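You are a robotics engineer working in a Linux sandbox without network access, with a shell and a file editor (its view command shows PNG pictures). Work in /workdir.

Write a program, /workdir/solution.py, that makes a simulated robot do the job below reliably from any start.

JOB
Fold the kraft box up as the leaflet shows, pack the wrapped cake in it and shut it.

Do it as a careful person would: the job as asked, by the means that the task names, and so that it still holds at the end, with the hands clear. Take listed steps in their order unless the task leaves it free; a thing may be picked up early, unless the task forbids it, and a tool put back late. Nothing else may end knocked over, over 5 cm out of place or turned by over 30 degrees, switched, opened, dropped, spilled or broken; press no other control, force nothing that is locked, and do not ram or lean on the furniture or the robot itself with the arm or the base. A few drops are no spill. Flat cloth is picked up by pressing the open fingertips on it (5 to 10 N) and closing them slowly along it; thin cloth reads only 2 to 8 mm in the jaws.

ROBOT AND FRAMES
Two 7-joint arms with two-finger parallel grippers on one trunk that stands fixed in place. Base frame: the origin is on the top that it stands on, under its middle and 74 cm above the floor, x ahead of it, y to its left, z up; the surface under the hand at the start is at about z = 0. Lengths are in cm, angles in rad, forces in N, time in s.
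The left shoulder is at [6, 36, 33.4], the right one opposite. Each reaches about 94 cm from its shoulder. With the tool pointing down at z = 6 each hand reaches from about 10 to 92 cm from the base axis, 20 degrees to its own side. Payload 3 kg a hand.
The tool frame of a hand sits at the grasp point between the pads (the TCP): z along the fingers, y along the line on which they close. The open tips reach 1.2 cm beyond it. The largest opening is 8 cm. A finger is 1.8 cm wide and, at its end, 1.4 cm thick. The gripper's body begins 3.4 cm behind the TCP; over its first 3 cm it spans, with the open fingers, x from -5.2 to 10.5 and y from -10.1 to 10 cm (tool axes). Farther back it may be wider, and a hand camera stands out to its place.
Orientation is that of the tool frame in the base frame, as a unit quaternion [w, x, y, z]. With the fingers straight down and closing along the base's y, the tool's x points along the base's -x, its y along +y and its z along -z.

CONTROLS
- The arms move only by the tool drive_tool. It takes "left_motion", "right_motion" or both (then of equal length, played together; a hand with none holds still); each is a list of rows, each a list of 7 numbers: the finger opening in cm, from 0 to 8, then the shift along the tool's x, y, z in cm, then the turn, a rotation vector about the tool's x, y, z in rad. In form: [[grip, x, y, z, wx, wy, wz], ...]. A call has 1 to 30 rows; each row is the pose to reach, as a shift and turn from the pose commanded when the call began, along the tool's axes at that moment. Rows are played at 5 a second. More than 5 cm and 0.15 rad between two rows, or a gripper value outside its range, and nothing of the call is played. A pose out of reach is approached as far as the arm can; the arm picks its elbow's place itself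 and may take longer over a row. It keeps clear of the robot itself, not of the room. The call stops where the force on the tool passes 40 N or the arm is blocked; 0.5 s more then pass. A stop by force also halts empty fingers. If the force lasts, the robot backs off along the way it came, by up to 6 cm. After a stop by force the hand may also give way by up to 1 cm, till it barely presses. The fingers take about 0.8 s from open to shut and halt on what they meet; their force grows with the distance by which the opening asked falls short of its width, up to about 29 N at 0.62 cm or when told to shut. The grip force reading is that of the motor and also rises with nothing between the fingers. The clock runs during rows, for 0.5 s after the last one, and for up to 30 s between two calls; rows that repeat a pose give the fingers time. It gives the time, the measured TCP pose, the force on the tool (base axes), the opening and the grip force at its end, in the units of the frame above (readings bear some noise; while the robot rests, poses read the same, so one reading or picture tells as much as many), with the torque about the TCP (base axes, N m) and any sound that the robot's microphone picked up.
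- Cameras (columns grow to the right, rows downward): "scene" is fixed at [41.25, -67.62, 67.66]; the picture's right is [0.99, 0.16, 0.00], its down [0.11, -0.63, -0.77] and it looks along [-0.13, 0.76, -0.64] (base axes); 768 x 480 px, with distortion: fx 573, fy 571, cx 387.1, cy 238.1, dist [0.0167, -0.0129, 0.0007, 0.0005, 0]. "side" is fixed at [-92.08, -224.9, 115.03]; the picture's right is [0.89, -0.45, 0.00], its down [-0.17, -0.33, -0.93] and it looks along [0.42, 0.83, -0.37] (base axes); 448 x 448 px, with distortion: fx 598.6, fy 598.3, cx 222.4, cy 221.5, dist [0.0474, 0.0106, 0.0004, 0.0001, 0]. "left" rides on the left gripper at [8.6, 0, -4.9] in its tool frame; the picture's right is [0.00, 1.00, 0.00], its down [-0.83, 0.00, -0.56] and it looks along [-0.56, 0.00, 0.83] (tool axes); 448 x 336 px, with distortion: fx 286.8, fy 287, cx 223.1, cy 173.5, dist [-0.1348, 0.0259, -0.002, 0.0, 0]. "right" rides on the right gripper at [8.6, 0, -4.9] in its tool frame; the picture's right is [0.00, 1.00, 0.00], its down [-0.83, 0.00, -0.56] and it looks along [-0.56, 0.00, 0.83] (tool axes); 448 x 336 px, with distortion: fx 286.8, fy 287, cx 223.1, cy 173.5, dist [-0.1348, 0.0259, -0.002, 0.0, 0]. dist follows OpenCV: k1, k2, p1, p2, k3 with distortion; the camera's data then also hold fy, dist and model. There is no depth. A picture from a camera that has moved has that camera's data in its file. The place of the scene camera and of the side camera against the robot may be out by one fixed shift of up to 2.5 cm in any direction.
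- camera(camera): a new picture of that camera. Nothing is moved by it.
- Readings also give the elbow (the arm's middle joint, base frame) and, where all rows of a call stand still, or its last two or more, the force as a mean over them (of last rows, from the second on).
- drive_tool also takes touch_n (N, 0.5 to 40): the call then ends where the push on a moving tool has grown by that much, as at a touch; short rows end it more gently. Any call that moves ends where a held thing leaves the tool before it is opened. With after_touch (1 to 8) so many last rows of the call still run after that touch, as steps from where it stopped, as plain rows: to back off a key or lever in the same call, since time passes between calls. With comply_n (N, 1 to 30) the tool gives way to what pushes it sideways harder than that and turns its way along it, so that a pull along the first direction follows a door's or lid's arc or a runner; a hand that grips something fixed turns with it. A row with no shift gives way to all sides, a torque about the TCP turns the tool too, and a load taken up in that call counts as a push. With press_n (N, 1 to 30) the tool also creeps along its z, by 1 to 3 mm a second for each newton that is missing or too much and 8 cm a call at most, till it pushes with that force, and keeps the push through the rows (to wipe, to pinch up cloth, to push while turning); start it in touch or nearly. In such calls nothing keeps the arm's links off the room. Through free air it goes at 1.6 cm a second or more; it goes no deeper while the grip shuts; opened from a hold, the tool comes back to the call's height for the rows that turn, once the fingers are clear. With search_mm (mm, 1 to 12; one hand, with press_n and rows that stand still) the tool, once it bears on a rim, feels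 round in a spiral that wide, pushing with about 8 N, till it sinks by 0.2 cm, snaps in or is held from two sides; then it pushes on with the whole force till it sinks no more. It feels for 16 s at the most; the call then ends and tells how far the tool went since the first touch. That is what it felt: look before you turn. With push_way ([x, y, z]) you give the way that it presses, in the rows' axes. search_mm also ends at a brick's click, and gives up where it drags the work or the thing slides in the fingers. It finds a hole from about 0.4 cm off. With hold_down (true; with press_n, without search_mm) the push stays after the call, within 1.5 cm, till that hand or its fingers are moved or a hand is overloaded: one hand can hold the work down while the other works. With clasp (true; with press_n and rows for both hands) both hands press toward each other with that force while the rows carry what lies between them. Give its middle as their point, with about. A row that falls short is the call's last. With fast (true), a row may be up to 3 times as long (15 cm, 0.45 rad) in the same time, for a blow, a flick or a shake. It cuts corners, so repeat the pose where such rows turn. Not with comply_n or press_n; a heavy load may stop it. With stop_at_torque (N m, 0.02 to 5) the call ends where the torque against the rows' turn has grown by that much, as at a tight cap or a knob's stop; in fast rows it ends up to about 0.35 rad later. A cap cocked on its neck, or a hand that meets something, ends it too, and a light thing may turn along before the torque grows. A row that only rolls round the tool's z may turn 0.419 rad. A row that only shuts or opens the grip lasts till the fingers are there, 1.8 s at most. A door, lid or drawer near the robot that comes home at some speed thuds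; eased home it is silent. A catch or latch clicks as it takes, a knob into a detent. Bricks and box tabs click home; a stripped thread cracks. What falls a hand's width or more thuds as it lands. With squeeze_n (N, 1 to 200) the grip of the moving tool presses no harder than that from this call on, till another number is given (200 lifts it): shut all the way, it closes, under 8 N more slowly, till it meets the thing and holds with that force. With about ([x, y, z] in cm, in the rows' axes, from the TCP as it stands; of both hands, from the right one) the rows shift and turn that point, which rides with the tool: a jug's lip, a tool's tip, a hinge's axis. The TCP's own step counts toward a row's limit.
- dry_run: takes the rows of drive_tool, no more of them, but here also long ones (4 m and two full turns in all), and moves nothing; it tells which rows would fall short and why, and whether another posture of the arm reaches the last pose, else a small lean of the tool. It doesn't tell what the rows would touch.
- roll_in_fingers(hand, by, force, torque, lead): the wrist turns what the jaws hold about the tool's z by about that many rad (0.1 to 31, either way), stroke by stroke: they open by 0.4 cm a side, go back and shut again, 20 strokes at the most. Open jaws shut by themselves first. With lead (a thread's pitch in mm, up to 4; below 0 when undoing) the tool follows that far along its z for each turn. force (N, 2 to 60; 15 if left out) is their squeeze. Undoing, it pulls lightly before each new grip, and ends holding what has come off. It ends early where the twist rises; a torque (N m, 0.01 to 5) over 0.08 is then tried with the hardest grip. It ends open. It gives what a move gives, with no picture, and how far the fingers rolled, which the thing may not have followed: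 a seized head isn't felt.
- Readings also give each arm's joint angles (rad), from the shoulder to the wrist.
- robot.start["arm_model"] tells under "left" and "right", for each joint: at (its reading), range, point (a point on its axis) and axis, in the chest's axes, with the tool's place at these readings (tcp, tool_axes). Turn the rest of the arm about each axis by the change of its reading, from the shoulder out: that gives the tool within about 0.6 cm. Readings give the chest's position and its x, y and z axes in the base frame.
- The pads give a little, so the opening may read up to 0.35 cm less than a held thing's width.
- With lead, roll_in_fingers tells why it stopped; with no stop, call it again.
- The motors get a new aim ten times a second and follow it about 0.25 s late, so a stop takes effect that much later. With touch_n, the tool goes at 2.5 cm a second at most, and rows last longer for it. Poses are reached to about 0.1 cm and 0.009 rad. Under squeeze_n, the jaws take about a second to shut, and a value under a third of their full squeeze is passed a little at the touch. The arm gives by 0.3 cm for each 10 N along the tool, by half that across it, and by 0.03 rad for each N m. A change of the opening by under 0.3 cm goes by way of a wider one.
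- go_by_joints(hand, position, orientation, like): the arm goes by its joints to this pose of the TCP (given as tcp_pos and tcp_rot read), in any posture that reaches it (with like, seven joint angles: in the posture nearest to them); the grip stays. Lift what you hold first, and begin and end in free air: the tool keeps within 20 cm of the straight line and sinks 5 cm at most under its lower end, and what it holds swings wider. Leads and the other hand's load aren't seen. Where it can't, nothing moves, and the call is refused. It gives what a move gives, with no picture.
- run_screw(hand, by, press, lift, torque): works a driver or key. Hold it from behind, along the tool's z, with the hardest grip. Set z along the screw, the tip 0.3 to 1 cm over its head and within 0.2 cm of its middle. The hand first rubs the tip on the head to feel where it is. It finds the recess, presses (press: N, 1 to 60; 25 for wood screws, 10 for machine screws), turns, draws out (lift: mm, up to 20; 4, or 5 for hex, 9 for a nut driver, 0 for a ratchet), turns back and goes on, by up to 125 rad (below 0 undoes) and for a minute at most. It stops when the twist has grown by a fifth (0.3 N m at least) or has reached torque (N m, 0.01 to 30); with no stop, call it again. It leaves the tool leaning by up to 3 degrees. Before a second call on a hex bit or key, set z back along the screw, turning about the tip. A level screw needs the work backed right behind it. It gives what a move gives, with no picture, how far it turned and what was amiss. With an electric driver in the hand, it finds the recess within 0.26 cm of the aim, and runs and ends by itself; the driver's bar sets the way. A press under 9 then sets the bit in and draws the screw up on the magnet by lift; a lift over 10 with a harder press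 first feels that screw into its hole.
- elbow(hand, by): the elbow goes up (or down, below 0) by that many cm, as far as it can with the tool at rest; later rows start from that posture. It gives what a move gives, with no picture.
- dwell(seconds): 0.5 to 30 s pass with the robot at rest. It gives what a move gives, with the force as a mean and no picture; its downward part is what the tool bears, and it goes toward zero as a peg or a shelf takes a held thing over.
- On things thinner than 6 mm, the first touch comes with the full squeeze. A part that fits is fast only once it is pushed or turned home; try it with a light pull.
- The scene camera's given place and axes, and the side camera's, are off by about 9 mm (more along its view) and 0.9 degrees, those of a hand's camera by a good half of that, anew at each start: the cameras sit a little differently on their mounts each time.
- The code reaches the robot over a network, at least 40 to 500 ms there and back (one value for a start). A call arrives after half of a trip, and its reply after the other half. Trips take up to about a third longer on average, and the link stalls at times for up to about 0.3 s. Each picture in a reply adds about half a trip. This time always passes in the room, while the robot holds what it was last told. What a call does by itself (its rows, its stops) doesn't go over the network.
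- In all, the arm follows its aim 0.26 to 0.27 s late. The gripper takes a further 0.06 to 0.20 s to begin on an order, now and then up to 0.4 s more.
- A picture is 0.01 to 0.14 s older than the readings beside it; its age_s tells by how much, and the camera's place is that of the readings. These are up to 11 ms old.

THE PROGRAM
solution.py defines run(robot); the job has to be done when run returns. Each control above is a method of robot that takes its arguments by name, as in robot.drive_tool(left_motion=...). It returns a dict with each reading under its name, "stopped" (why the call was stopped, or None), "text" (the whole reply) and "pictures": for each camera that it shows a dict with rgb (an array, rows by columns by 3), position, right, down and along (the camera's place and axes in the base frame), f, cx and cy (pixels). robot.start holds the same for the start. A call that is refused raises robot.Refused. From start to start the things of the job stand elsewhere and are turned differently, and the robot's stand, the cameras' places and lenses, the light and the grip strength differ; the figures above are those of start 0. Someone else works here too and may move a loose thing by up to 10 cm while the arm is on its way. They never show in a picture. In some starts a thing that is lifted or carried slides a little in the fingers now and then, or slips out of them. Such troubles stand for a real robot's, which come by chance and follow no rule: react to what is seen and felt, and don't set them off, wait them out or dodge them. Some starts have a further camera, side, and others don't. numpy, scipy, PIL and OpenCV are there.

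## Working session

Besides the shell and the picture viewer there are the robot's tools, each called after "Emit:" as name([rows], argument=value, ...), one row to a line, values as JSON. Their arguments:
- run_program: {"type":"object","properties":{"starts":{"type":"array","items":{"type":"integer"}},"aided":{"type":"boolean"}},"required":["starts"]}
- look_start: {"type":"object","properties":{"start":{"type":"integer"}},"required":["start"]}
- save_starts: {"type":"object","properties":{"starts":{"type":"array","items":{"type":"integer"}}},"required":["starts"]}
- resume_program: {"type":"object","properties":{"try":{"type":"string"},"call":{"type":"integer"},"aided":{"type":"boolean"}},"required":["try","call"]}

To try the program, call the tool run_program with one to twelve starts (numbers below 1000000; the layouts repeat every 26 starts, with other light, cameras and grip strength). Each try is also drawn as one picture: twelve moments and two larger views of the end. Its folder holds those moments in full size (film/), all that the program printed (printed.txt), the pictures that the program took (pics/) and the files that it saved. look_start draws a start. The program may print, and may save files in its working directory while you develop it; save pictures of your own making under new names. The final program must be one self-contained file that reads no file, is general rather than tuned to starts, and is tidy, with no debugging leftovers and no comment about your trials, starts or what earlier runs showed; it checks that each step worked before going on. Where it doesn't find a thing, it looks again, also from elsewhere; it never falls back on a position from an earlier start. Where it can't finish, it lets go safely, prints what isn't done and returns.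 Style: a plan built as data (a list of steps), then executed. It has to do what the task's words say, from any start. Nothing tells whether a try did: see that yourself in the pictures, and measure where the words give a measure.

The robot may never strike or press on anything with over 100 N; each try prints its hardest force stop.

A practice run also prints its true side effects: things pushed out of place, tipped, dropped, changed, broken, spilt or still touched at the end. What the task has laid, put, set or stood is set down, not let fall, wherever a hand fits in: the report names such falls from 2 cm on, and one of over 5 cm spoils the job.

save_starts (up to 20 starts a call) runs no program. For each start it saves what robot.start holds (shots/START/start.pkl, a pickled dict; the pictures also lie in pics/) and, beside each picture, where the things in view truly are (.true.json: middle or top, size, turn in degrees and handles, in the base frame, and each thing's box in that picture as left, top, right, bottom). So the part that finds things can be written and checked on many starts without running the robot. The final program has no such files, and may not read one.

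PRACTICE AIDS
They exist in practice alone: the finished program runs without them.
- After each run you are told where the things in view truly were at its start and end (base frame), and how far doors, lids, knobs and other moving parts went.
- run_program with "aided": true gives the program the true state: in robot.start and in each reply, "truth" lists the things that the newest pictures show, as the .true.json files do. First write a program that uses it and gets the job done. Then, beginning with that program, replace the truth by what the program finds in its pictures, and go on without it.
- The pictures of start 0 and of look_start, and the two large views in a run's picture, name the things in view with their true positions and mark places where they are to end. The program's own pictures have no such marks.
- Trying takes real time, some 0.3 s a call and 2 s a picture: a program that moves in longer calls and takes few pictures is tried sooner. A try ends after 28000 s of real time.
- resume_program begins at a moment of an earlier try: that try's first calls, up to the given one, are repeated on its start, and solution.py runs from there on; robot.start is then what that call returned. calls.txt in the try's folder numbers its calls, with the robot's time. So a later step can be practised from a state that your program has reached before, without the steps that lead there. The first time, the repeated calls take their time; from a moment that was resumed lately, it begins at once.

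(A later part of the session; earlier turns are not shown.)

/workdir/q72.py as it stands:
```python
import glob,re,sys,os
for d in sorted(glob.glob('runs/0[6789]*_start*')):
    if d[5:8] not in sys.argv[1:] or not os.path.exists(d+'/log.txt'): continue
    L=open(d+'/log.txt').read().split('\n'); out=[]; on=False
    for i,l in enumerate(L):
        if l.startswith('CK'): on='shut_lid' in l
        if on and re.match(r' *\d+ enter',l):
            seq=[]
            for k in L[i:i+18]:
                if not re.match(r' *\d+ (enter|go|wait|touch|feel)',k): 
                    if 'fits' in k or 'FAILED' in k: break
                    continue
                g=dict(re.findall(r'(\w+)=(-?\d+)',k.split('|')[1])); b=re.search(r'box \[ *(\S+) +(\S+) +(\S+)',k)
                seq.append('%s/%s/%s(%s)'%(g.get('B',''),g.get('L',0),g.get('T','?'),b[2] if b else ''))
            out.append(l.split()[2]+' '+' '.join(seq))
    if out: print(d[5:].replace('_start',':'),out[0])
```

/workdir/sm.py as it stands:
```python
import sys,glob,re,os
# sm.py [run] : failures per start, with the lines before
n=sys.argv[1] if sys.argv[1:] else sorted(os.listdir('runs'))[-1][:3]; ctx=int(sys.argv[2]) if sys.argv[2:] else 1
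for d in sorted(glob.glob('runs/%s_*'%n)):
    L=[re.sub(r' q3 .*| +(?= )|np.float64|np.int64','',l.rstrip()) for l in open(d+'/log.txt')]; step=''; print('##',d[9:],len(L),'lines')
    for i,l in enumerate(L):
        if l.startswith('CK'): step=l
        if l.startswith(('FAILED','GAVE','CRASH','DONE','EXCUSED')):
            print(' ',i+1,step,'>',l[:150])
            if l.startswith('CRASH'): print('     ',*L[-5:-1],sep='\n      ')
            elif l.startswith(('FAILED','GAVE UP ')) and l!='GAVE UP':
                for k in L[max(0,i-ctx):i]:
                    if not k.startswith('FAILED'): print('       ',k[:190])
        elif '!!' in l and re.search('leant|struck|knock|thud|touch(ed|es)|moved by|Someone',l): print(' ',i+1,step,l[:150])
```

Emit:
run_program(starts=[208,209,210,211,212,213,214,215,216,217,218,219], aided=true)

```text
start 208: the program ran to its end; ended at 1490 s after 668 calls; force stops 1, the hardest at 40 N; side effects: none; picture: runs/079_start208/film.png
truly, at the start (base frame, cm): kraft box middle [13.3, 13.0, 0.1], turned -93.0 degrees; wrapped cake middle [21.4, -25.2, 2.7], turned 12.0 degrees; kraft box inside top [13.7, 13.0, 0.2], turned -93.0 degrees; box leaflet middle [60.3, 10.9, 13.3], turned -88.0 degrees; kraft box tuck flap middle [41.9, 11.6, 0.1], turned to -0.0 degrees (shut 90.0, open 0.0); kraft box right lid wing middle [32.2, 1.6, 0.1], turned to 0.0 degrees (shut 90.0, open 0.0); kraft box left lid wing middle [33.2, 22.5, 0.1], turned to 0.0 degrees (shut 90.0, open 0.0); kraft box lid middle [32.6, 12.0, 0.1], turned to -0.0 degrees (shut 90.0, open 0.0); kraft box right back ear middle [22.3, 1.5, 0.1], turned to 0.0 degrees (shut 90.0, open 0.0); kraft box left back ear middle [23.4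, 23.6, 0.1], turned to 0.0 degrees (shut 90.0, open 0.0); kraft box back wall middle [23.0, 12.5, 0.1], turned to -0.0 degrees (shut 90.0, open 0.0)
truly, at the end (base frame, cm): kraft box middle [33.2, 11.3, 0.1], turned -150.0 degrees; wrapped cake middle [33.1, 11.4, 2.5], turned -60.0 degrees; kraft box inside top [33.4, 11.0, 0.2], turned -150.0 degrees; yellow t-shirt middle [30.0, -59.3, 1.1]; cake tray middle [21.4, -25.2, 0.6], turned 12.0 degrees; kraft box left wall top middle [40.5, 15.5, 7.3], turned to 87.3 degrees (shut 90.0, open 0.0); kraft box left front ear middle [38.8, 18.4, 3.6], turned to 89.5 degrees (shut 90.0, open 0.0)
truly, parts that move: kraft box tuck flap turns from 90 (shut) to 0 (open) degrees: -0 at the start, -0 to 114 on the way, 82.5 at the end; kraft box right lid wing turns from 90 (shut) to 0 (open) degrees: 0 at the start, -19 to 161 on the way, 93.4 at the end; kraft box left lid wing turns from 90 (shut) to 0 (open) degrees: 0 at the start, -21.2 to 160.5 on the way, 93 at the end; kraft box lid turns from 90 (shut) to 0 (open) degrees: -0 at the start, -136.9 to 96.7 on the way, 96.7 at the end; kraft box right back ear turns from 90 (shut) to 0 (open) degrees: 0 at the start, -2.3 to 132.5 on the way, 89.5 at the end; kraft box left back ear turns from 90 (shut) to 0 (open) degrees: 0 at the start, -24.8 to 135.7 on the way, 89.5 at the end; kraft box back wall turns from 90 (shut) to 0 (open) degrees: -0 at the start, -0.1 to 140.1 on the way, 85.3 at the end; kraft box left inner wall turns from 90 (shut) to 0 (open) degrees: 0 at the start, 0 to 108.4 on the way, 92.1 at the end

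start 209: the program ran to its end; ended at 1496 s after 617 calls; force stops 0; side effects: none; picture: runs/079_start209/film.png
truly, at the start (base frame, cm): kraft box middle [18.3, -20.4, 0.1], turned -99.0 degrees; wrapped cake middle [15.3, -58.3, 2.7], turned 89.0 degrees; kraft box inside top [18.7, -20.4, 0.2], turned -99.0 degrees; box leaflet middle [57.8, -8.9, 13.3], turned -77.0 degrees; red t-shirt middle [9.0, -89.3, 1.1]; kraft box left lid wing middle [39.1, -13.1, 0.1], turned to 0.0 degrees (shut 90.0, open 0.0); kraft box tuck flap middle [46.5, -25.0, 0.1], turned to -0.0 degrees (shut 90.0, open 0.0); kraft box lid middle [37.3, -23.5, 0.1], turned to -0.0 degrees (shut 90.0, open 0.0); cake tray middle [15.3, -58.3, 0.6], turned 89.0 degrees; kraft box left back ear middle [29.5, -11.0, 0.1], turned to 0.0 degrees (shut 90.0, open 0.0); yellow t-shirt middle [30.0, -89.3, 1.1]; kraft box back wall middle [27.8, -21.9, 0.1], turned to -0.0 degrees (shut 90.0, open 0.0); kraft box right lid wing middle [35.7, -33.8, 0.1], turned to 0.0 degrees (shut 90.0, open 0.0); kraft box left wall top middle [20.8, -4.6, 0.1], turned to 0.0 degrees (shut 90.0, open 0.0); kraft box left outer wall middle [20.2, -8.3, 0.1], turned to -0.0 degrees (shut 90.0, open 0.0); kraft box left inner wall middle [21.4, -0.8, 0.1], turned to 0.0 degrees (shut 90.0, open 0.0)
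truly, at the end (base frame, cm): kraft box middle [32.3, 10.3, 0.1], turned -156.0 degrees; wrapped cake middle [32.2, 10.4, 2.5], turned 114.0 degrees; kraft box inside top [32.5, 9.9, 0.2], turned -156.0 degrees; cake tray middle [15.3, -58.3, 0.6], turned 89.0 degrees
truly, parts that move: kraft box left lid wing turns from 90 (shut) to 0 (open) degrees: 0 at the start, -21.6 to 162.9 on the way, 94.5 at the end; kraft box tuck flap turns from 90 (shut) to 0 (open) degrees: -0 at the start, -0 to 111.5 on the way, 81.4 at the end; kraft box lid turns from 90 (shut) to 0 (open) degrees: -0 at the start, -139.1 to 97.7 on the way, 97.7 at the end; kraft box left back ear turns from 90 (shut) to 0 (open) degrees: 0 at the start, -6.4 to 133.5 on the way, 89.5 at the end; kraft box back wall turns from 90 (shut) to 0 (open) degrees: -0 at the start, -0.1 to 143.2 on the way, 84.3 at the end; kraft box right lid wing turns from 90 (shut) to 0 (open) degrees: 0 at the start, -22.1 to 161 on the way, 93.6 at the end; kraft box left wall top turns from 90 (shut) to 0 (open) degrees: 0 at the start, 0 to 92.1 on the way, 87.4 at the end; kraft box left outer wall turns from 90 (shut) to 0 (open) degrees: -0 at the start, -0.1 to 90.3 on the way, 89.6 at the end

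start 210: the program ran to its end; ended at 1289 s after 614 calls; force stops 0; side effects: none; picture: runs/079_start210/film.png
truly, at the start (base frame, cm): kraft box middle [11.3, -17.8, 0.1], turned 115.0 degrees; wrapped cake middle [11.5, 18.1, 2.7], turned 95.0 degrees; kraft box inside top [10.9, -18.0, 0.2], turned 115.0 degrees; kraft box front wall middle [20.1, -13.8, 0.1], turned to 0.0 degrees (shut 90.0, open 0.0); kraft box left front ear middle [24.5, -24.0, 0.1], turned to -0.0 degrees (shut 90.0, open 0.0); kraft box right front ear middle [15.3, -3.8, 0.1], turned to -0.0 degrees (shut 90.0, open 0.0); kraft box left inner wall middle [19.5, -35.9, 0.1], turned to 0.0 degrees (shut 90.0, open 0.0)
truly, at the end (base frame, cm): kraft box middle [21.6, -1.3, 0.1], turned -31.0 degrees; wrapped cake middle [21.2, -1.7, 2.5], turned -123.0 degrees; kraft box inside top [21.8, -0.9, 0.2], turned -31.0 degrees; red t-shirt middle [16.0, 54.3, 1.1]
truly, parts that move: kraft box front wall turns from 90 (shut) to 0 (open) degrees: 0 at the start, 0 to 150.5 on the way, 90.8 at the end; kraft box left front ear turns from 90 (shut) to 0 (open) degrees: -0 at the start, -22.5 to 139.1 on the way, 89.6 at the end; kraft box right front ear turns from 90 (shut) to 0 (open) degrees: -0 at the start, -22.5 to 139.9 on the way, 89.6 at the end; kraft box left inner wall turns from 90 (shut) to 0 (open) degrees: 0 at the start, -0.1 to 110.8 on the way, 91.7 at the end; kraft box left wall top turns from 90 (shut) to 0 (open) degrees: 0 at the start, -0.1 to 91.6 on the way, 87.7 at the end; kraft box left outer wall turns from 90 (shut) to 0 (open) degrees: -0 at the start, -0.4 to 90.3 on the way, 89.6 at the end; kraft box right inner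 wall turns from 90 (shut) to 0 (open) degrees: 0 at the start, 0 to 108.8 on the way, 92.9 at the end; kraft box right wall top turns from 90 (shut) to 0 (open) degrees: 0 at the start, 0 to 88.2 on the way, 86.5 at the end

start 211: the program ran to its end; ended at 1344 s after 623 calls; force stops 0; side effects: none; picture: runs/079_start211/film.png
truly, at the start (base frame, cm): kraft box middle [13.9, 5.8, 0.1], turned -97.0 degrees; wrapped cake middle [24.5, -24.1, 2.7], turned -86.0 degrees; kraft box inside top [14.3, 5.8, 0.2], turned -97.0 degrees; box leaflet middle [60.0, 5.9, 13.3], turned -81.0 degrees; kraft box tuck flap middle [42.3, 2.5, 0.1], turned to -0.0 degrees (shut 90.0, open 0.0); kraft box left lid wing middle [34.4, 14.0, 0.1], turned to 0.0 degrees (shut 90.0, open 0.0); kraft box lid middle [33.1, 3.6, 0.1], turned to -0.0 degrees (shut 90.0, open 0.0); kraft box right lid wing middle [32.0, -6.9, 0.1], turned to 0.0 degrees (shut 90.0, open 0.0); kraft box left back ear middle [24.7, 15.7, 0.1], turned to 0.0 degrees (shut 90.0, open 0.0); kraft box back wall middle [23.6, 4.7, 0.1], turned to -0.0 degrees (shut 90.0, open 0.0)
truly, at the end (base frame, cm): kraft box middle [35.6, 10.1, 0.1], turned -159.0 degrees; wrapped cake middle [35.6, 10.2, 2.5], turned -69.0 degrees; kraft box inside top [35.8, 9.8, 0.2], turned -159.0 degrees; yellow t-shirt middle [30.0, -59.3, 1.1]; red t-shirt middle [9.0, -59.3, 1.1]; cake tray middle [24.5, -24.1, 0.6], turned -86.0 degrees
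truly, parts that move: kraft box tuck flap turns from 90 (shut) to 0 (open) degrees: -0 at the start, -0 to 112 on the way, 82.5 at the end; kraft box left lid wing turns from 90 (shut) to 0 (open) degrees: 0 at the start, -20.2 to 160.3 on the way, 92.4 at the end; kraft box lid turns from 90 (shut) to 0 (open) degrees: -0 at the start, -137.5 to 96.7 on the way, 96.7 at the end; kraft box right lid wing turns from 90 (shut) to 0 (open) degrees: 0 at the start, -12.8 to 164.4 on the way, 95 at the end; kraft box left back ear turns from 90 (shut) to 0 (open) degrees: 0 at the start, -5.6 to 135.8 on the way, 89.5 at the end; kraft box back wall turns from 90 (shut) to 0 (open) degrees: -0 at the start, -0.1 to 142.3 on the way, 85.3 at the end; kraft box left inner wall turns from 90 (shut) to 0 (open) degrees: 0 at the start, 0 to 110.5 on the way, 92.2 at the end; kraft box left wall top turns from 90 (shut) to 0 (open) degrees: 0 at the start, 0 to 93.8 on the way, 87.2 at the end

start 212: the program ran to its end; ended at 1367 s after 637 calls; force stops 0; side effects: none; picture: runs/079_start212/film.png
truly, at the start (base frame, cm): kraft box middle [13.6, -17.1, 0.1], turned 62.0 degrees; wrapped cake middle [6.4, 18.5, 2.7], turned 79.0 degrees; kraft box inside top [13.3, -16.9, 0.2], turned 62.0 degrees; kraft box right front ear middle [27.3, -11.9, 0.1], turned to -0.0 degrees (shut 90.0, open 0.0); kraft box right inner wall middle [23.0, 0.3, 0.1], turned to 0.0 degrees (shut 90.0, open 0.0); kraft box right wall top middle [21.2, -3.0, 0.1], turned to 0.0 degrees (shut 90.0, open 0.0); kraft box left front ear middle [16.7, -31.4, 0.1], turned to -0.0 degrees (shut 90.0, open 0.0)
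truly, at the end (base frame, cm): kraft box middle [21.9, -7.1, 0.1], turned -116.0 degrees; wrapped cake middle [21.7, -6.4, 2.5], turned -26.0 degrees; kraft box inside top [22.2, -7.3, 0.2], turned -116.0 degrees; red t-shirt middle [16.0, 54.3, 1.1]
truly, parts that move: kraft box right front ear turns from 90 (shut) to 0 (open) degrees: -0 at the start, -22 to 140.5 on the way, 89.5 at the end; kraft box right inner wall turns from 90 (shut) to 0 (open) degrees: 0 at the start, 0 to 107.7 on the way, 91.2 at the end; kraft box right wall top turns from 90 (shut) to 0 (open) degrees: 0 at the start, 0 to 90.4 on the way, 88.2 at the end; kraft box left front ear turns from 90 (shut) to 0 (open) degrees: -0 at the start, -22 to 139.1 on the way, 89.5 at the end; kraft box right back ear turns from 90 (shut) to 0 (open) degrees: 0 at the start, -5.1 to 134.9 on the way, 89.5 at the end; kraft box right lid wing turns from 90 (shut) to 0 (open) degrees: 0 at the start, -18.2 to 160.2 on the way, 92.4 at the end; kraft box right outer wall turns from 90 (shut) to 0 (open) degrees: 0 at the start, -0.9 to 90.4 on the way, 89.6 at the end; kraft box front wall turns from 90 (shut) to 0 (open) degrees: 0 at the start, 0 to 150.2 on the way, 89.4 at the end

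start 213: the program ran to its end; ended at 1410 s after 617 calls; force stops 0; side effects: none; picture: runs/079_start213/film.png
truly, at the start (base frame, cm): kraft box middle [13.3, 17.0, 0.1], turned 72.0 degrees; wrapped cake middle [15.7, 59.2, 2.7], turned -117.0 degrees; kraft box inside top [12.9, 17.2, 0.2], turned 72.0 degrees; red t-shirt middle [16.0, 84.3, 1.1]; yellow t-shirt middle [-5.0, 84.3, 1.1]; cake tray middle [15.7, 59.2, 0.6], turned -117.0 degrees
truly, at the end (base frame, cm): kraft box middle [21.7, 6.6, 0.1], turned -107.0 degrees; wrapped cake middle [21.4, 6.7, 2.5], turned 162.0 degrees; kraft box inside top [22.1, 6.5, 0.2], turned -107.0 degrees; cake tray middle [15.7, 59.2, 0.6], turned -117.0 degrees; kraft box left wall top middle [24.2, 14.6, 7.3], turned to 86.9 degrees (shut 90.0, open 0.0)
truly, parts that move: kraft box right inner wall turns from 90 (shut) to 0 (open) degrees: 0 at the start, 0 to 106.7 on the way, 91.8 at the end; kraft box right wall top turns from 90 (shut) to 0 (open) degrees: 0 at the start, 0 to 89.8 on the way, 87.6 at the end; kraft box right front ear turns from 90 (shut) to 0 (open) degrees: -0 at the start, -27.7 to 139.2 on the way, 89.6 at the end; kraft box right outer wall turns from 90 (shut) to 0 (open) degrees: 0 at the start, -0.2 to 90.4 on the way, 89.6 at the end; kraft box right back ear turns from 90 (shut) to 0 (open) degrees: 0 at the start, -5.1 to 130.2 on the way, 89.5 at the end; kraft box front wall turns from 90 (shut) to 0 (open) degrees: 0 at the start, 0 to 153.1 on the way, 90.4 at the end; kraft box left outer wall turns from 90 (shut) to 0 (open) degrees: -0 at the start, -0.9 to 90.6 on the way, 89.6 at the end; kraft box left wall top turns from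 90 (shut) to 0 (open) degrees: 0 at the start, 0 to 88.2 on the way, 86.9 at the end

start 214: the program ran to its end; ended at 1447 s after 656 calls; force stops 0; side effects: none; picture: runs/079_start214/film.png
truly, at the start (base frame, cm): kraft box middle [9.5, 19.4, 0.1], turned 60.0 degrees; wrapped cake middle [11.9, 62.5, 2.7], turned -174.0 degrees; kraft box inside top [9.2, 19.6, 0.2], turned 60.0 degrees; cake tray middle [11.9, 62.5, 0.6], turned -174.0 degrees; red t-shirt middle [16.0, 94.3, 1.1]; yellow t-shirt middle [-5.0, 94.3, 1.1]; kraft box right front ear middle [23.3, 24.3, 0.1], turned to -0.0 degrees (shut 90.0, open 0.0); kraft box front wall middle [17.9, 14.6, 0.1], turned to 0.0 degrees (shut 90.0, open 0.0); kraft box left front ear middle [12.3, 5.1, 0.1], turned to -0.0 degrees (shut 90.0, open 0.0)
truly, at the end (base frame, cm): kraft box middle [23.0, -10.5, 0.1], turned -79.0 degrees; wrapped cake middle [23.0, -10.4, 2.5], turned 12.0 degrees; kraft box inside top [23.4, -10.4, 0.2], turned -79.0 degrees; kraft box right wall top middle [24.6, -18.7, 7.3], turned to 87.9 degrees (shut 90.0, open 0.0); cake tray middle [11.9, 62.5, 0.6], turned -174.0 degrees; kraft box right outer wall middle [24.7, -19.0, 3.7], turned to 89.6 degrees (shut 90.0, open 0.0); kraft box right back ear middle [28.3, -18.0, 3.8], turned to 89.5 degrees (shut 90.0, open 0.0); kraft box right lid wing middle [25.3, -17.8, 4.3], turned to 93.0 degrees (shut 90.0, open 0.0); kraft box right inner wall middle [24.6, -18.5, 3.8], turned to 91.5 degrees (shut 90.0, open 0.0); kraft box right front ear middle [21.2, -19.4, 3.6], turned to 89.5 degrees (shut 90.0, open 0.0)
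truly, parts that move: kraft box right front ear turns from 90 (shut) to 0 (open) degrees: -0 at the start, -25.6 to 139.7 on the way, 89.5 at the end; kraft box front wall turns from 90 (shut) to 0 (open) degrees: 0 at the start, 0 to 151.5 on the way, 88.2 at the end; kraft box left front ear turns from 90 (shut) to 0 (open) degrees: -0 at the start, -25.6 to 139.6 on the way, 89.5 at the end; kraft box right inner wall turns from 90 (shut) to 0 (open) degrees: 0 at the start, -0.3 to 108 on the way, 91.5 at the end; kraft box right wall top turns from 90 (shut) to 0 (open) degrees: 0 at the start, -0.3 to 89.1 on the way, 87.9 at the end; kraft box right outer wall turns from 90 (shut) to 0 (open) degrees: 0 at the start, -1.8 to 90.5 on the way, 89.6 at the end; kraft box back wall turns from 90 (shut) to 0 (open) degrees: -0 at the start, -1.2 to 141.3 on the way, 84.7 at the end; kraft box lid turns from 90 (shut) to 0 (open) degrees: -0 at the start, -137.8 to 97.3 on the way, 97.3 at the end

start 215: the program ran to its end; ended at 1448 s after 681 calls; force stops 2, the hardest at 40 N; side effects: none; picture: runs/079_start215/film.png
truly, at the start (base frame, cm): kraft box middle [10.7, -17.4, 0.1], turned 100.0 degrees; wrapped cake middle [19.2, 17.6, 2.7], turned -173.0 degrees; kraft box inside top [10.3, -17.5, 0.2], turned 100.0 degrees; kraft box left inner wall middle [14.1, -36.9, 0.1], turned to 0.0 degrees (shut 90.0, open 0.0); kraft box left wall top middle [13.4, -33.2, 0.1], turned to 0.0 degrees (shut 90.0, open 0.0); kraft box left front ear middle [22.0, -26.7, 0.1], turned to -0.0 degrees (shut 90.0, open 0.0); kraft box left outer wall middle [12.8, -29.4, 0.1], turned to -0.0 degrees (shut 90.0, open 0.0)
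truly, at the end (base frame, cm): kraft box middle [22.8, -6.9, 0.1], turned -114.0 degrees; wrapped cake middle [22.1, -6.8, 2.5], turned 158.0 degrees; kraft box inside top [23.2, -7.0, 0.2], turned -114.0 degrees
truly, parts that move: kraft box left inner wall turns from 90 (shut) to 0 (open) degrees: 0 at the start, -0.1 to 110.2 on the way, 92.9 at the end; kraft box left wall top turns from 90 (shut) to 0 (open) degrees: 0 at the start, -0.1 to 88 on the way, 86.5 at the end; kraft box left front ear turns from 90 (shut) to 0 (open) degrees: -0 at the start, -25.3 to 140.3 on the way, 89.5 at the end; kraft box left outer wall turns from 90 (shut) to 0 (open) degrees: -0 at the start, -0.5 to 91 on the way, 89.6 at the end; kraft box right inner wall turns from 90 (shut) to 0 (open) degrees: 0 at the start, 0 to 106.5 on the way, 91.8 at the end; kraft box right wall top turns from 90 (shut) to 0 (open) degrees: 0 at the start, 0 to 94 on the way, 87.6 at the end; kraft box right front ear turns from 90 (shut) to 0 (open) degrees: -0 at the start, -25.3 to 137.2 on the way, 89.5 at the end; kraft box right outer wall turns from 90 (shut) to 0 (open) degrees: 0 at the start, -1.9 to 90.4 on the way, 89.6 at the end

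start 216: the program ran to its end; ended at 1302 s after 598 calls; force stops 0; side effects: none; picture: runs/079_start216/film.png
truly, at the start (base frame, cm): kraft box middle [18.6, 23.5, 0.1], turned 94.0 degrees; wrapped cake middle [8.6, 69.0, 2.7], turned -117.0 degrees; kraft box inside top [18.2, 23.5, 0.2], turned 94.0 degrees; cake tray middle [8.6, 69.0, 0.6], turned -117.0 degrees; yellow t-shirt middle [0.0, 99.3, 1.1]; red t-shirt middle [21.0, 99.3, 1.1]; kraft box left front ear middle [29.0, 13.2, 0.1], turned to -0.0 degrees (shut 90.0, open 0.0); kraft box right inner wall middle [17.2, 43.3, 0.1], turned to 0.0 degrees (shut 90.0, open 0.0); kraft box left inner wall middle [20.1, 3.8, 0.1], turned to 0.0 degrees (shut 90.0, open 0.0); kraft box front wall middle [28.3, 24.3, 0.1], turned to 0.0 degrees (shut 90.0, open 0.0); kraft box left wall top middle [19.9, 7.6, 0.1], turned to 0.0 degrees (shut 90.0, open 0.0)
truly, at the end (base frame, cm): kraft box middle [26.5, 4.5, 0.1], turned -134.0 degrees; wrapped cake middle [26.8, 3.6, 2.5], turned 135.0 degrees; kraft box inside top [26.8, 4.2, 0.2], turned -134.0 degrees
truly, parts that move: kraft box left front ear turns from 90 (shut) to 0 (open) degrees: -0 at the start, -30.4 to 140.1 on the way, 89.6 at the end; kraft box right inner wall turns from 90 (shut) to 0 (open) degrees: 0 at the start, 0 to 110.8 on the way, 92.7 at the end; kraft box left inner wall turns from 90 (shut) to 0 (open) degrees: 0 at the start, 0 to 109.7 on the way, 92.4 at the end; kraft box front wall turns from 90 (shut) to 0 (open) degrees: 0 at the start, 0 to 153.7 on the way, 89.8 at the end; kraft box left wall top turns from 90 (shut) to 0 (open) degrees: 0 at the start, 0 to 91.1 on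 the way, 87 at the end; kraft box right front ear turns from 90 (shut) to 0 (open) degrees: -0 at the start, -30.3 to 139.9 on the way, 89.6 at the end; kraft box right wall top turns from 90 (shut) to 0 (open) degrees: 0 at the start, 0 to 87.5 on the way, 86.7 at the end; kraft box right outer wall turns from 90 (shut) to 0 (open) degrees: 0 at the start, -0.1 to 90.5 on the way, 89.6 at the end

start 217: the program ran to its end; ended at 1316 s after 612 calls; force stops 0; side effects: none; picture: runs/079_start217/film.png
truly, at the start (base frame, cm): kraft box middle [18.1, 8.8, 0.1], turned -59.0 degrees; wrapped cake middle [21.5, -27.1, 2.7], turned -89.0 degrees; kraft box inside top [18.4, 9.0, 0.2], turned -59.0 degrees; box leaflet middle [59.7, 2.7, 13.3], turned -99.0 degrees; kraft box tuck flap middle [42.5, 23.7, 0.1], turned to -0.0 degrees (shut 90.0, open 0.0); kraft box right lid wing middle [40.1, 9.9, 0.1], turned to 0.0 degrees (shut 90.0, open 0.0); kraft box lid middle [34.6, 18.9, 0.1], turned to -0.0 degrees (shut 90.0, open 0.0); kraft box left lid wing middle [29.2, 27.9, 0.1], turned to 0.0 degrees (shut 90.0, open 0.0); kraft box right back ear middle [32.0, 4.3, 0.1], turned to 0.0 degrees (shut 90.0, open 0.0); kraft box back wall middle [26.4, 13.9, 0.1], turned to -0.0 degrees (shut 90.0, open 0.0)
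truly, at the end (base frame, cm): kraft box middle [28.6, 4.8, 0.1], turned -153.0 degrees; wrapped cake middle [28.5, 4.7, 2.5], turned 116.0 degrees; kraft box inside top [28.8, 4.4, 0.2], turned -153.0 degrees; yellow t-shirt middle [30.0, -59.3, 1.1]; cake tray middle [21.5, -27.1, 0.6], turned -89.0 degrees; red t-shirt middle [9.0, -59.3, 1.1]
truly, parts that move: kraft box tuck flap turns from 90 (shut) to 0 (open) degrees: -0 at the start, -0 to 116.3 on the way, 82 at the end; kraft box right lid wing turns from 90 (shut) to 0 (open) degrees: 0 at the start, -19.4 to 163.1 on the way, 94.2 at the end; kraft box lid turns from 90 (shut) to 0 (open) degrees: -0 at the start, -139.5 to 97.1 on the way, 97.1 at the end; kraft box left lid wing turns from 90 (shut) to 0 (open) degrees: 0 at the start, -17.5 to 162.6 on the way, 93.7 at the end; kraft box right back ear turns from 90 (shut) to 0 (open) degrees: 0 at the start, -3.4 to 132.5 on the way, 89.5 at the end; kraft box back wall turns from 90 (shut) to 0 (open) degrees: -0 at the start, -0.1 to 140.5 on the way, 84.9 at the end; kraft box left back ear turns from 90 (shut) to 0 (open) degrees: 0 at the start, -3.4 to 133.8 on the way, 89.5 at the end; kraft box left outer wall turns from 90 (shut) to 0 (open) degrees: -0 at the start, -0.8 to 90.3 on the way, 89.6 at the end

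start 218: the program ran to its end; ended at 1717 s after 817 calls; force stops 2, the hardest at 43 N; side effects: none; picture: runs/079_start218/film.png
truly, at the start (base frame, cm): kraft box middle [9.9, -14.8, 0.1], turned 87.0 degrees; wrapped cake middle [0.3, 20.0, 2.7], turned -116.0 degrees; kraft box inside top [9.5, -14.7, 0.2], turned 87.0 degrees; kraft box left front ear middle [18.9, -26.3, 0.1], turned to -0.0 degrees (shut 90.0, open 0.0); kraft box left inner wall middle [9.0, -34.6, 0.1], turned to 0.0 degrees (shut 90.0, open 0.0); kraft box right front ear middle [19.9, -4.1, 0.1], turned to -0.0 degrees (shut 90.0, open 0.0); kraft box left wall top middle [9.1, -30.8, 0.1], turned to 0.0 degrees (shut 90.0, open 0.0); kraft box left outer wall middle [9.3, -27.0, 0.1], turned to -0.0 degrees (shut 90.0, open 0.0); kraft box front wall middle [19.5, -15.2, 0.1], turned to 0.0 degrees (shut 90.0, open 0.0)
truly, at the end (base frame, cm): kraft box middle [23.7, 4.5, 0.1], turned -90.0 degrees; wrapped cake middle [22.0, 4.1, 2.5], turned 0.0 degrees; kraft box tuck flap middle [19.6, 4.5, 17.7], turned to 20.9 degrees (shut 90.0, open 0.0); kraft box lid middle [26.5, 4.5, 11.7], turned to 47.6 degrees (shut 90.0, open 0.0); kraft box right lid wing middle [24.4, -3.2, 10.0], turned to 91.9 degrees (shut 90.0, open 0.0); kraft box left lid wing middle [24.4, 12.1, 10.0], turned to 93.0 degrees (shut 90.0, open 0.0); kraft box right wall top middle [23.7, -3.9, 7.3], turned to 87.3 degrees (shut 90.0, open 0.0); kraft box left wall top middle [23.7, 12.9, 7.3], turned to 86.7 degrees (shut 90.0, open 0.0); kraft box front wall middle [17.6, 4.5, 3.7], turned to 90.6 degrees (shut 90.0, open 0.0); kraft box right inner wall middle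 [23.7, -3.6, 3.8], turned to 92.1 degrees (shut 90.0, open 0.0); kraft box back wall middle [30.1, 4.5, 3.7], turned to 84.4 degrees (shut 90.0, open 0.0); kraft box right outer wall middle [23.7, -4.1, 3.7], turned to 89.6 degrees (shut 90.0, open 0.0); kraft box right back ear middle [27.4, -3.9, 3.8], turned to 89.5 degrees (shut 90.0, open 0.0); kraft box right front ear middle [20.4, -3.9, 3.5], turned to 89.6 degrees (shut 90.0, open 0.0); kraft box left inner wall middle [23.7, 12.6, 3.8], turned to 92.7 degrees (shut 90.0, open 0.0); kraft box left outer wall middle [23.7, 13.1, 3.7], turned to 89.6 degrees (shut 90.0, open 0.0)
truly, parts that move: kraft box left front ear turns from 90 (shut) to 0 (open) degrees: -0 at the start, -64.4 to 139.4 on the way, 89.6 at the end; kraft box left inner wall turns from 90 (shut) to 0 (open) degrees: 0 at the start, -0.4 to 106.7 on the way, 92.7 at the end; kraft box right front ear turns from 90 (shut) to 0 (open) degrees: -0 at the start, -65.7 to 138.7 on the way, 89.6 at the end; kraft box left wall top turns from 90 (shut) to 0 (open) degrees: 0 at the start, -0.5 to 90.5 on the way, 86.7 at the end; kraft box left outer wall turns from 90 (shut) to 0 (open) degrees: -0 at the start, -3.7 to 90.3 on the way, 89.6 at the end; kraft box front wall turns from 90 (shut) to 0 (open) degrees: 0 at the start, 0 to 161.3 on the way, 90.6 at the end; kraft box right inner wall turns from 90 (shut) to 0 (open) degrees: 0 at the start, -1.6 to 109.6 on the way, 92.1 at the end; kraft box right wall top turns from 90 (shut) to 0 (open) degrees: 0 at the start, -1.7 to 88.8 on the way, 87.3 at the end

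start 219: the program ran to its end; ended at 1387 s after 608 calls; force stops 0; side effects: none; picture: runs/079_start219/film.png
truly, at the start (base frame, cm): kraft box middle [8.7, -18.4, 0.1], turned 98.0 degrees; wrapped cake middle [13.9, 19.2, 2.7], turned -124.0 degrees; kraft box inside top [8.3, -18.4, 0.2], turned 98.0 degrees; kraft box left front ear middle [19.7, -28.0, 0.1], turned to -0.0 degrees (shut 90.0, open 0.0); kraft box left inner wall middle [11.4, -38.0, 0.1], turned to 0.0 degrees (shut 90.0, open 0.0); kraft box left wall top middle [10.9, -34.2, 0.1], turned to 0.0 degrees (shut 90.0, open 0.0); kraft box left outer wall middle [10.4, -30.5, 0.1], turned to -0.0 degrees (shut 90.0, open 0.0); kraft box front wall middle [18.3, -17.0, 0.1], turned to 0.0 degrees (shut 90.0, open 0.0)
truly, at the end (base frame, cm): kraft box middle [23.9, -6.0, 0.1], turned -108.0 degrees; wrapped cake middle [24.0, -6.1, 2.5], turned 162.0 degrees; kraft box inside top [24.3, -6.1, 0.2], turned -108.0 degrees
truly, parts that move: kraft box left front ear turns from 90 (shut) to 0 (open) degrees: -0 at the start, -22.8 to 139.1 on the way, 89.6 at the end; kraft box left inner wall turns from 90 (shut) to 0 (open) degrees: 0 at the start, -0.1 to 111.5 on the way, 92.1 at the end; kraft box left wall top turns from 90 (shut) to 0 (open) degrees: 0 at the start, -0.1 to 88.2 on the way, 87.3 at the end; kraft box left outer wall turns from 90 (shut) to 0 (open) degrees: -0 at the start, -1 to 90.6 on the way, 89.6 at the end; kraft box front wall turns from 90 (shut) to 0 (open) degrees: 0 at the start, 0 to 150.5 on the way, 89.7 at the end; kraft box right outer wall turns from 90 (shut) to 0 (open) degrees: 0 at the start, -1.8 to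 90.3 on the way, 89.6 at the end; kraft box right wall top turns from 90 (shut) to 0 (open) degrees: 0 at the start, 0 to 92.1 on the way, 87.1 at the end; kraft box right inner wall turns from 90 (shut) to 0 (open) degrees: 0 at the start, 0 to 106.6 on the way, 92.3 at the end
```

```bash
cd /workdir; python3 q72.py 079; python3 sm.py 079 1 | sed -E 's/CK ([0-9]+) ([a-z_]+) \{[^>]*\}/CK \1 \2/' | cut -c1-190
```

```text
079:208 r 85/-83/55(0.4) 85/-83/55(0.4) 85/20/71(0.4) 85/43/114(0.3) 85/43/114(0.3) /60/114(0.3) /73/107(0.3) /87/91(0.3) /97/82(0.3) /97/82(0.3) /97/82(0.3)
079:209 r 84/-84/56(0.4) 84/-84/56(0.4) 84/18/73(0.4) 84/44/112(0.2) 84/44/112(0.2) /61/112(0.1) /73/103(0.1) /87/91(0.2) /98/81(0.2) /98/81(0.2) /98/81(0.2)
079:210 l 84/-85/54(-0.) 84/-85/54(-0.) 84/22/69(0.) 84/45/110(0.) 84/45/110(0.) /62/111(0.) /74/99(-0.2) /88/90(-0.2) /97/82(-0.2) /97/82(-0.2) /97/82(-0.2)
079:211 r 85/-85/55(0.2) 85/-85/55(0.2) 85/17/75(0.3) 85/43/112(0.1) 85/43/112(0.1) /61/111(0.) /73/100(-0.1) /88/90(0.) /97/82(0.) /97/82(0.) /97/82(0.)
079:212 r 84/-85/55(0.1) 84/-85/55(0.1) 84/20/71(0.2) 84/44/113(0.2) 84/44/112(0.2) /62/112(0.2) /74/104(0.2) /88/90(0.2) /98/81(0.2) /98/81(0.2) /98/81(0.2)
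079:213 r 84/-85/55(0.1) 84/-85/55(0.1) 84/20/72(0.2) 84/44/114(0.2) 84/44/112(0.2) 84/60/114(0.2) /73/107(0.1) /86/92(0.4) /98/81(0.4) /98/81(0.4) /98/81(0.4)
079:214 l 84/-83/55(0.6) 84/-83/55(0.6) 84/16/77(0.6) 84/42/116(0.6) 84/42/116(0.6) 84/60/117(0.6) /72/112(0.6) /86/91(0.9) /97/82(0.9) /97/82(0.9) /97/82(0.9)
079:215 r 85/-84/56(0.3) 85/-84/56(0.3) 85/16/76(0.4) 85/43/113(0.3) 85/42/113(0.3) 85/59/115(0.3) /72/106(0.3) /87/91(-0.2) /97/82(-0.1) /97/82(-0.1) /97/82(-0.1)
079:216 r 84/-82/56(0.4) 84/-82/56(0.4) 84/17/75(0.5) 84/43/115(0.5) 84/43/115(0.5) 84/60/114(0.5) /74/104(0.3) /88/91(0.4) /97/82(0.4) /97/82(0.4) /97/82(0.4)
079:217 r 85/-83/56(0.6) 85/-83/56(0.6) 85/16/75(0.6) 85/41/116(0.6) 85/41/116(0.6) 85/59/116(0.6) /72/109(0.6) /86/92(0.5) /97/82(0.5) /97/82(0.5) /97/82(0.5)
079:218 l 84/-78/45(0.2) 84/-78/45(0.2) 84/26/53(0.3) /56/74(-2.4) /56/74(-2.4) /71/71(-2.4) /78/55(-2.4) /89/46(-2.4) /94/19(-2.4) /94/17(-2.4) /54/25(-2.4)
079:219 r 85/-84/55(0.3) 85/-84/55(0.3) 85/18/73(0.3) 85/44/113(0.3) 85/44/112(0.3) 85/60/114(0.3) /73/106(0.2) /87/91(-0.3) /97/82(-0.3) /97/82(-0.3) /97/82(-0.3)
## start208 535 lines
  102 CK 94 lift_flap > FAILED a hand was stopped on its way
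         ?? arms 6.8 17/14 | l body 7.6 #10 at [27. 30. 6.] q [ 0.62 0.34 -0.34 2.74 1.23 0.83 0.06] | r body 12.1 #24 at [17. -0. 24.] q [ 0.52 0.48 0.51 2.55 0.15 -0.17 -0.71]
  533 CK 614 shut_lid > DONE
## start209 474 lines
  472 CK 584 shut_lid > DONE
## start210 494 lines
  492 CK 569 shut_lid > DONE
## start211 512 lines
  510 CK 569 shut_lid > DONE
## start212 513 lines
  511 CK 589 shut_lid > DONE
## start213 482 lines
  171 CK 228 turn_ear > FAILED there is no clear way for an arm
        238 go l [ 0.2 20.2 12.2] F [-0. 1. 0.] g=0.16 | B=75 F=88 lbe=-1 L=-72 rbe=-1 rfe=81 T=64 box [-0. 1.4 0.2] t0 t=552
  480 CK 569 shut_lid > DONE
## start214 505 lines
  503 CK 607 shut_lid > DONE
## start215 552 lines
  84 CK 95 lift_flap > FAILED a hand was stopped on its way
         ?? arms 17.0 17/14 | l body 3.0 #11 at [ 17. -22. 9.] q [ 0.74 0.74 0.51 2.07 -2.11 0.63 -0.83] | r body 12.3 #10 at [ 31. -45. 3.] q [-0.6 0.5 0.26 2.59 0.68 0.66 -2.93]
  268 CK 303 turn_ear > FAILED a hand was stopped on its way
         ?? arms 12.1 24/21 | l body 13.5 #17 at [23. 16. 14.] q [ 1.84 -0.06 -0.94 2.76 1.93 0.24 -1.63] | r body 13.4 #10 at [ 29. -21. 14.] q [ 0.62 0.05 0.01 2.87 -0.03 0.25 -1.74]
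  550 CK 632 shut_lid > DONE
## start216 450 lines
  448 CK 541 shut_lid > DONE
## start217 495 lines
  493 CK 558 shut_lid > DONE
## start218 655 lines
  122 CK 157 raise_walls > FAILED a hand was stopped on its way
         ?? arms 19.8 14/10 | l body 3.6 #24 at [ 9. 4. 23.] q [ 0.58 0.52 0.63 2.74 0.39 -0.46 -0.74] | r body 4.0 #17 at [ 21. -37. 20.] q [-0.15 -0.22 0.15 2.99 0.35 0.88 -0.51]
  170 CK 196 raise_walls > FAILED a hand was stopped on its way
         ?? arms 11.2 17/10 | l body 4.3 #24 at [ 9. 7. 19.] q [ 1.85 0.53 -0.56 2.61 -0.43 -0.3 -2.27] | r body 13.9 #17 at [ 32. -36. 19.] q [ 0.02 0.08 0.13 2.66 0.18 0.96 -0.68]
  548 CK 675 fold_wing > FAILED there is no clear way for an arm
         travel right 0 [[9.8, 23.5, 13.7, 21.5, 16.4, 12.0], [16.0, 8.8, 44.4, 34.7, 33.4, 12.0]]
  615 CK 735 shut_lid > FAILED the fold has not taken
         fits find 2.36/0.77 0.26/0.48 -0.35/0.48 1.54/0.55 3.07/0.96 *3.07/0.96 sd 0.20 err [-0. -0.31 0.35] T+12
  641 CK 793 shut_lid > FAILED the fold has not taken
         fits find 1.42/0.64 2.08/0.97 -0.28/0.42 1.23/0.63 2.08/0.97 *2.09/0.97 sd 0.28 err [-0.05 -0.31 -0.08]
  645 CK 812 shut_lid > FAILED there is no place with room for it
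        CK 812 shut_lid {'front': 91, 'tuck': 22, ('front ear', 1): 90, ('front ear', -1): 90, 'back': 83, 'lid': 49, ('back ear', 1): 90, ('back ear', -1): 90, ('outer', 1): 90, ('top', 1):
  649 CK 814 shut_lid > FAILED there is no place with room for it
        CK 814 shut_lid {'front': 91, 'tuck': 24, ('front ear', 1): 90, ('front ear', -1): 90, 'back': 83, 'lid': 49, ('back ear', 1): 90, ('back ear', -1): 90, ('outer', 1): 90, ('top', 1):
  653 CK 816 shut_lid > FAILED there is no place with room for it
        CK 816 shut_lid {'front': 91, 'tuck': 23, ('front ear', 1): 90, ('front ear', -1): 90, 'back': 82, 'lid': 49, ('back ear', 1): 90, ('back ear', -1): 90, ('outer', 1): 90, ('top', 1):
  654 CK 816 shut_lid > GAVE UP
## start219 493 lines
  491 CK 561 shut_lid > DONE
```

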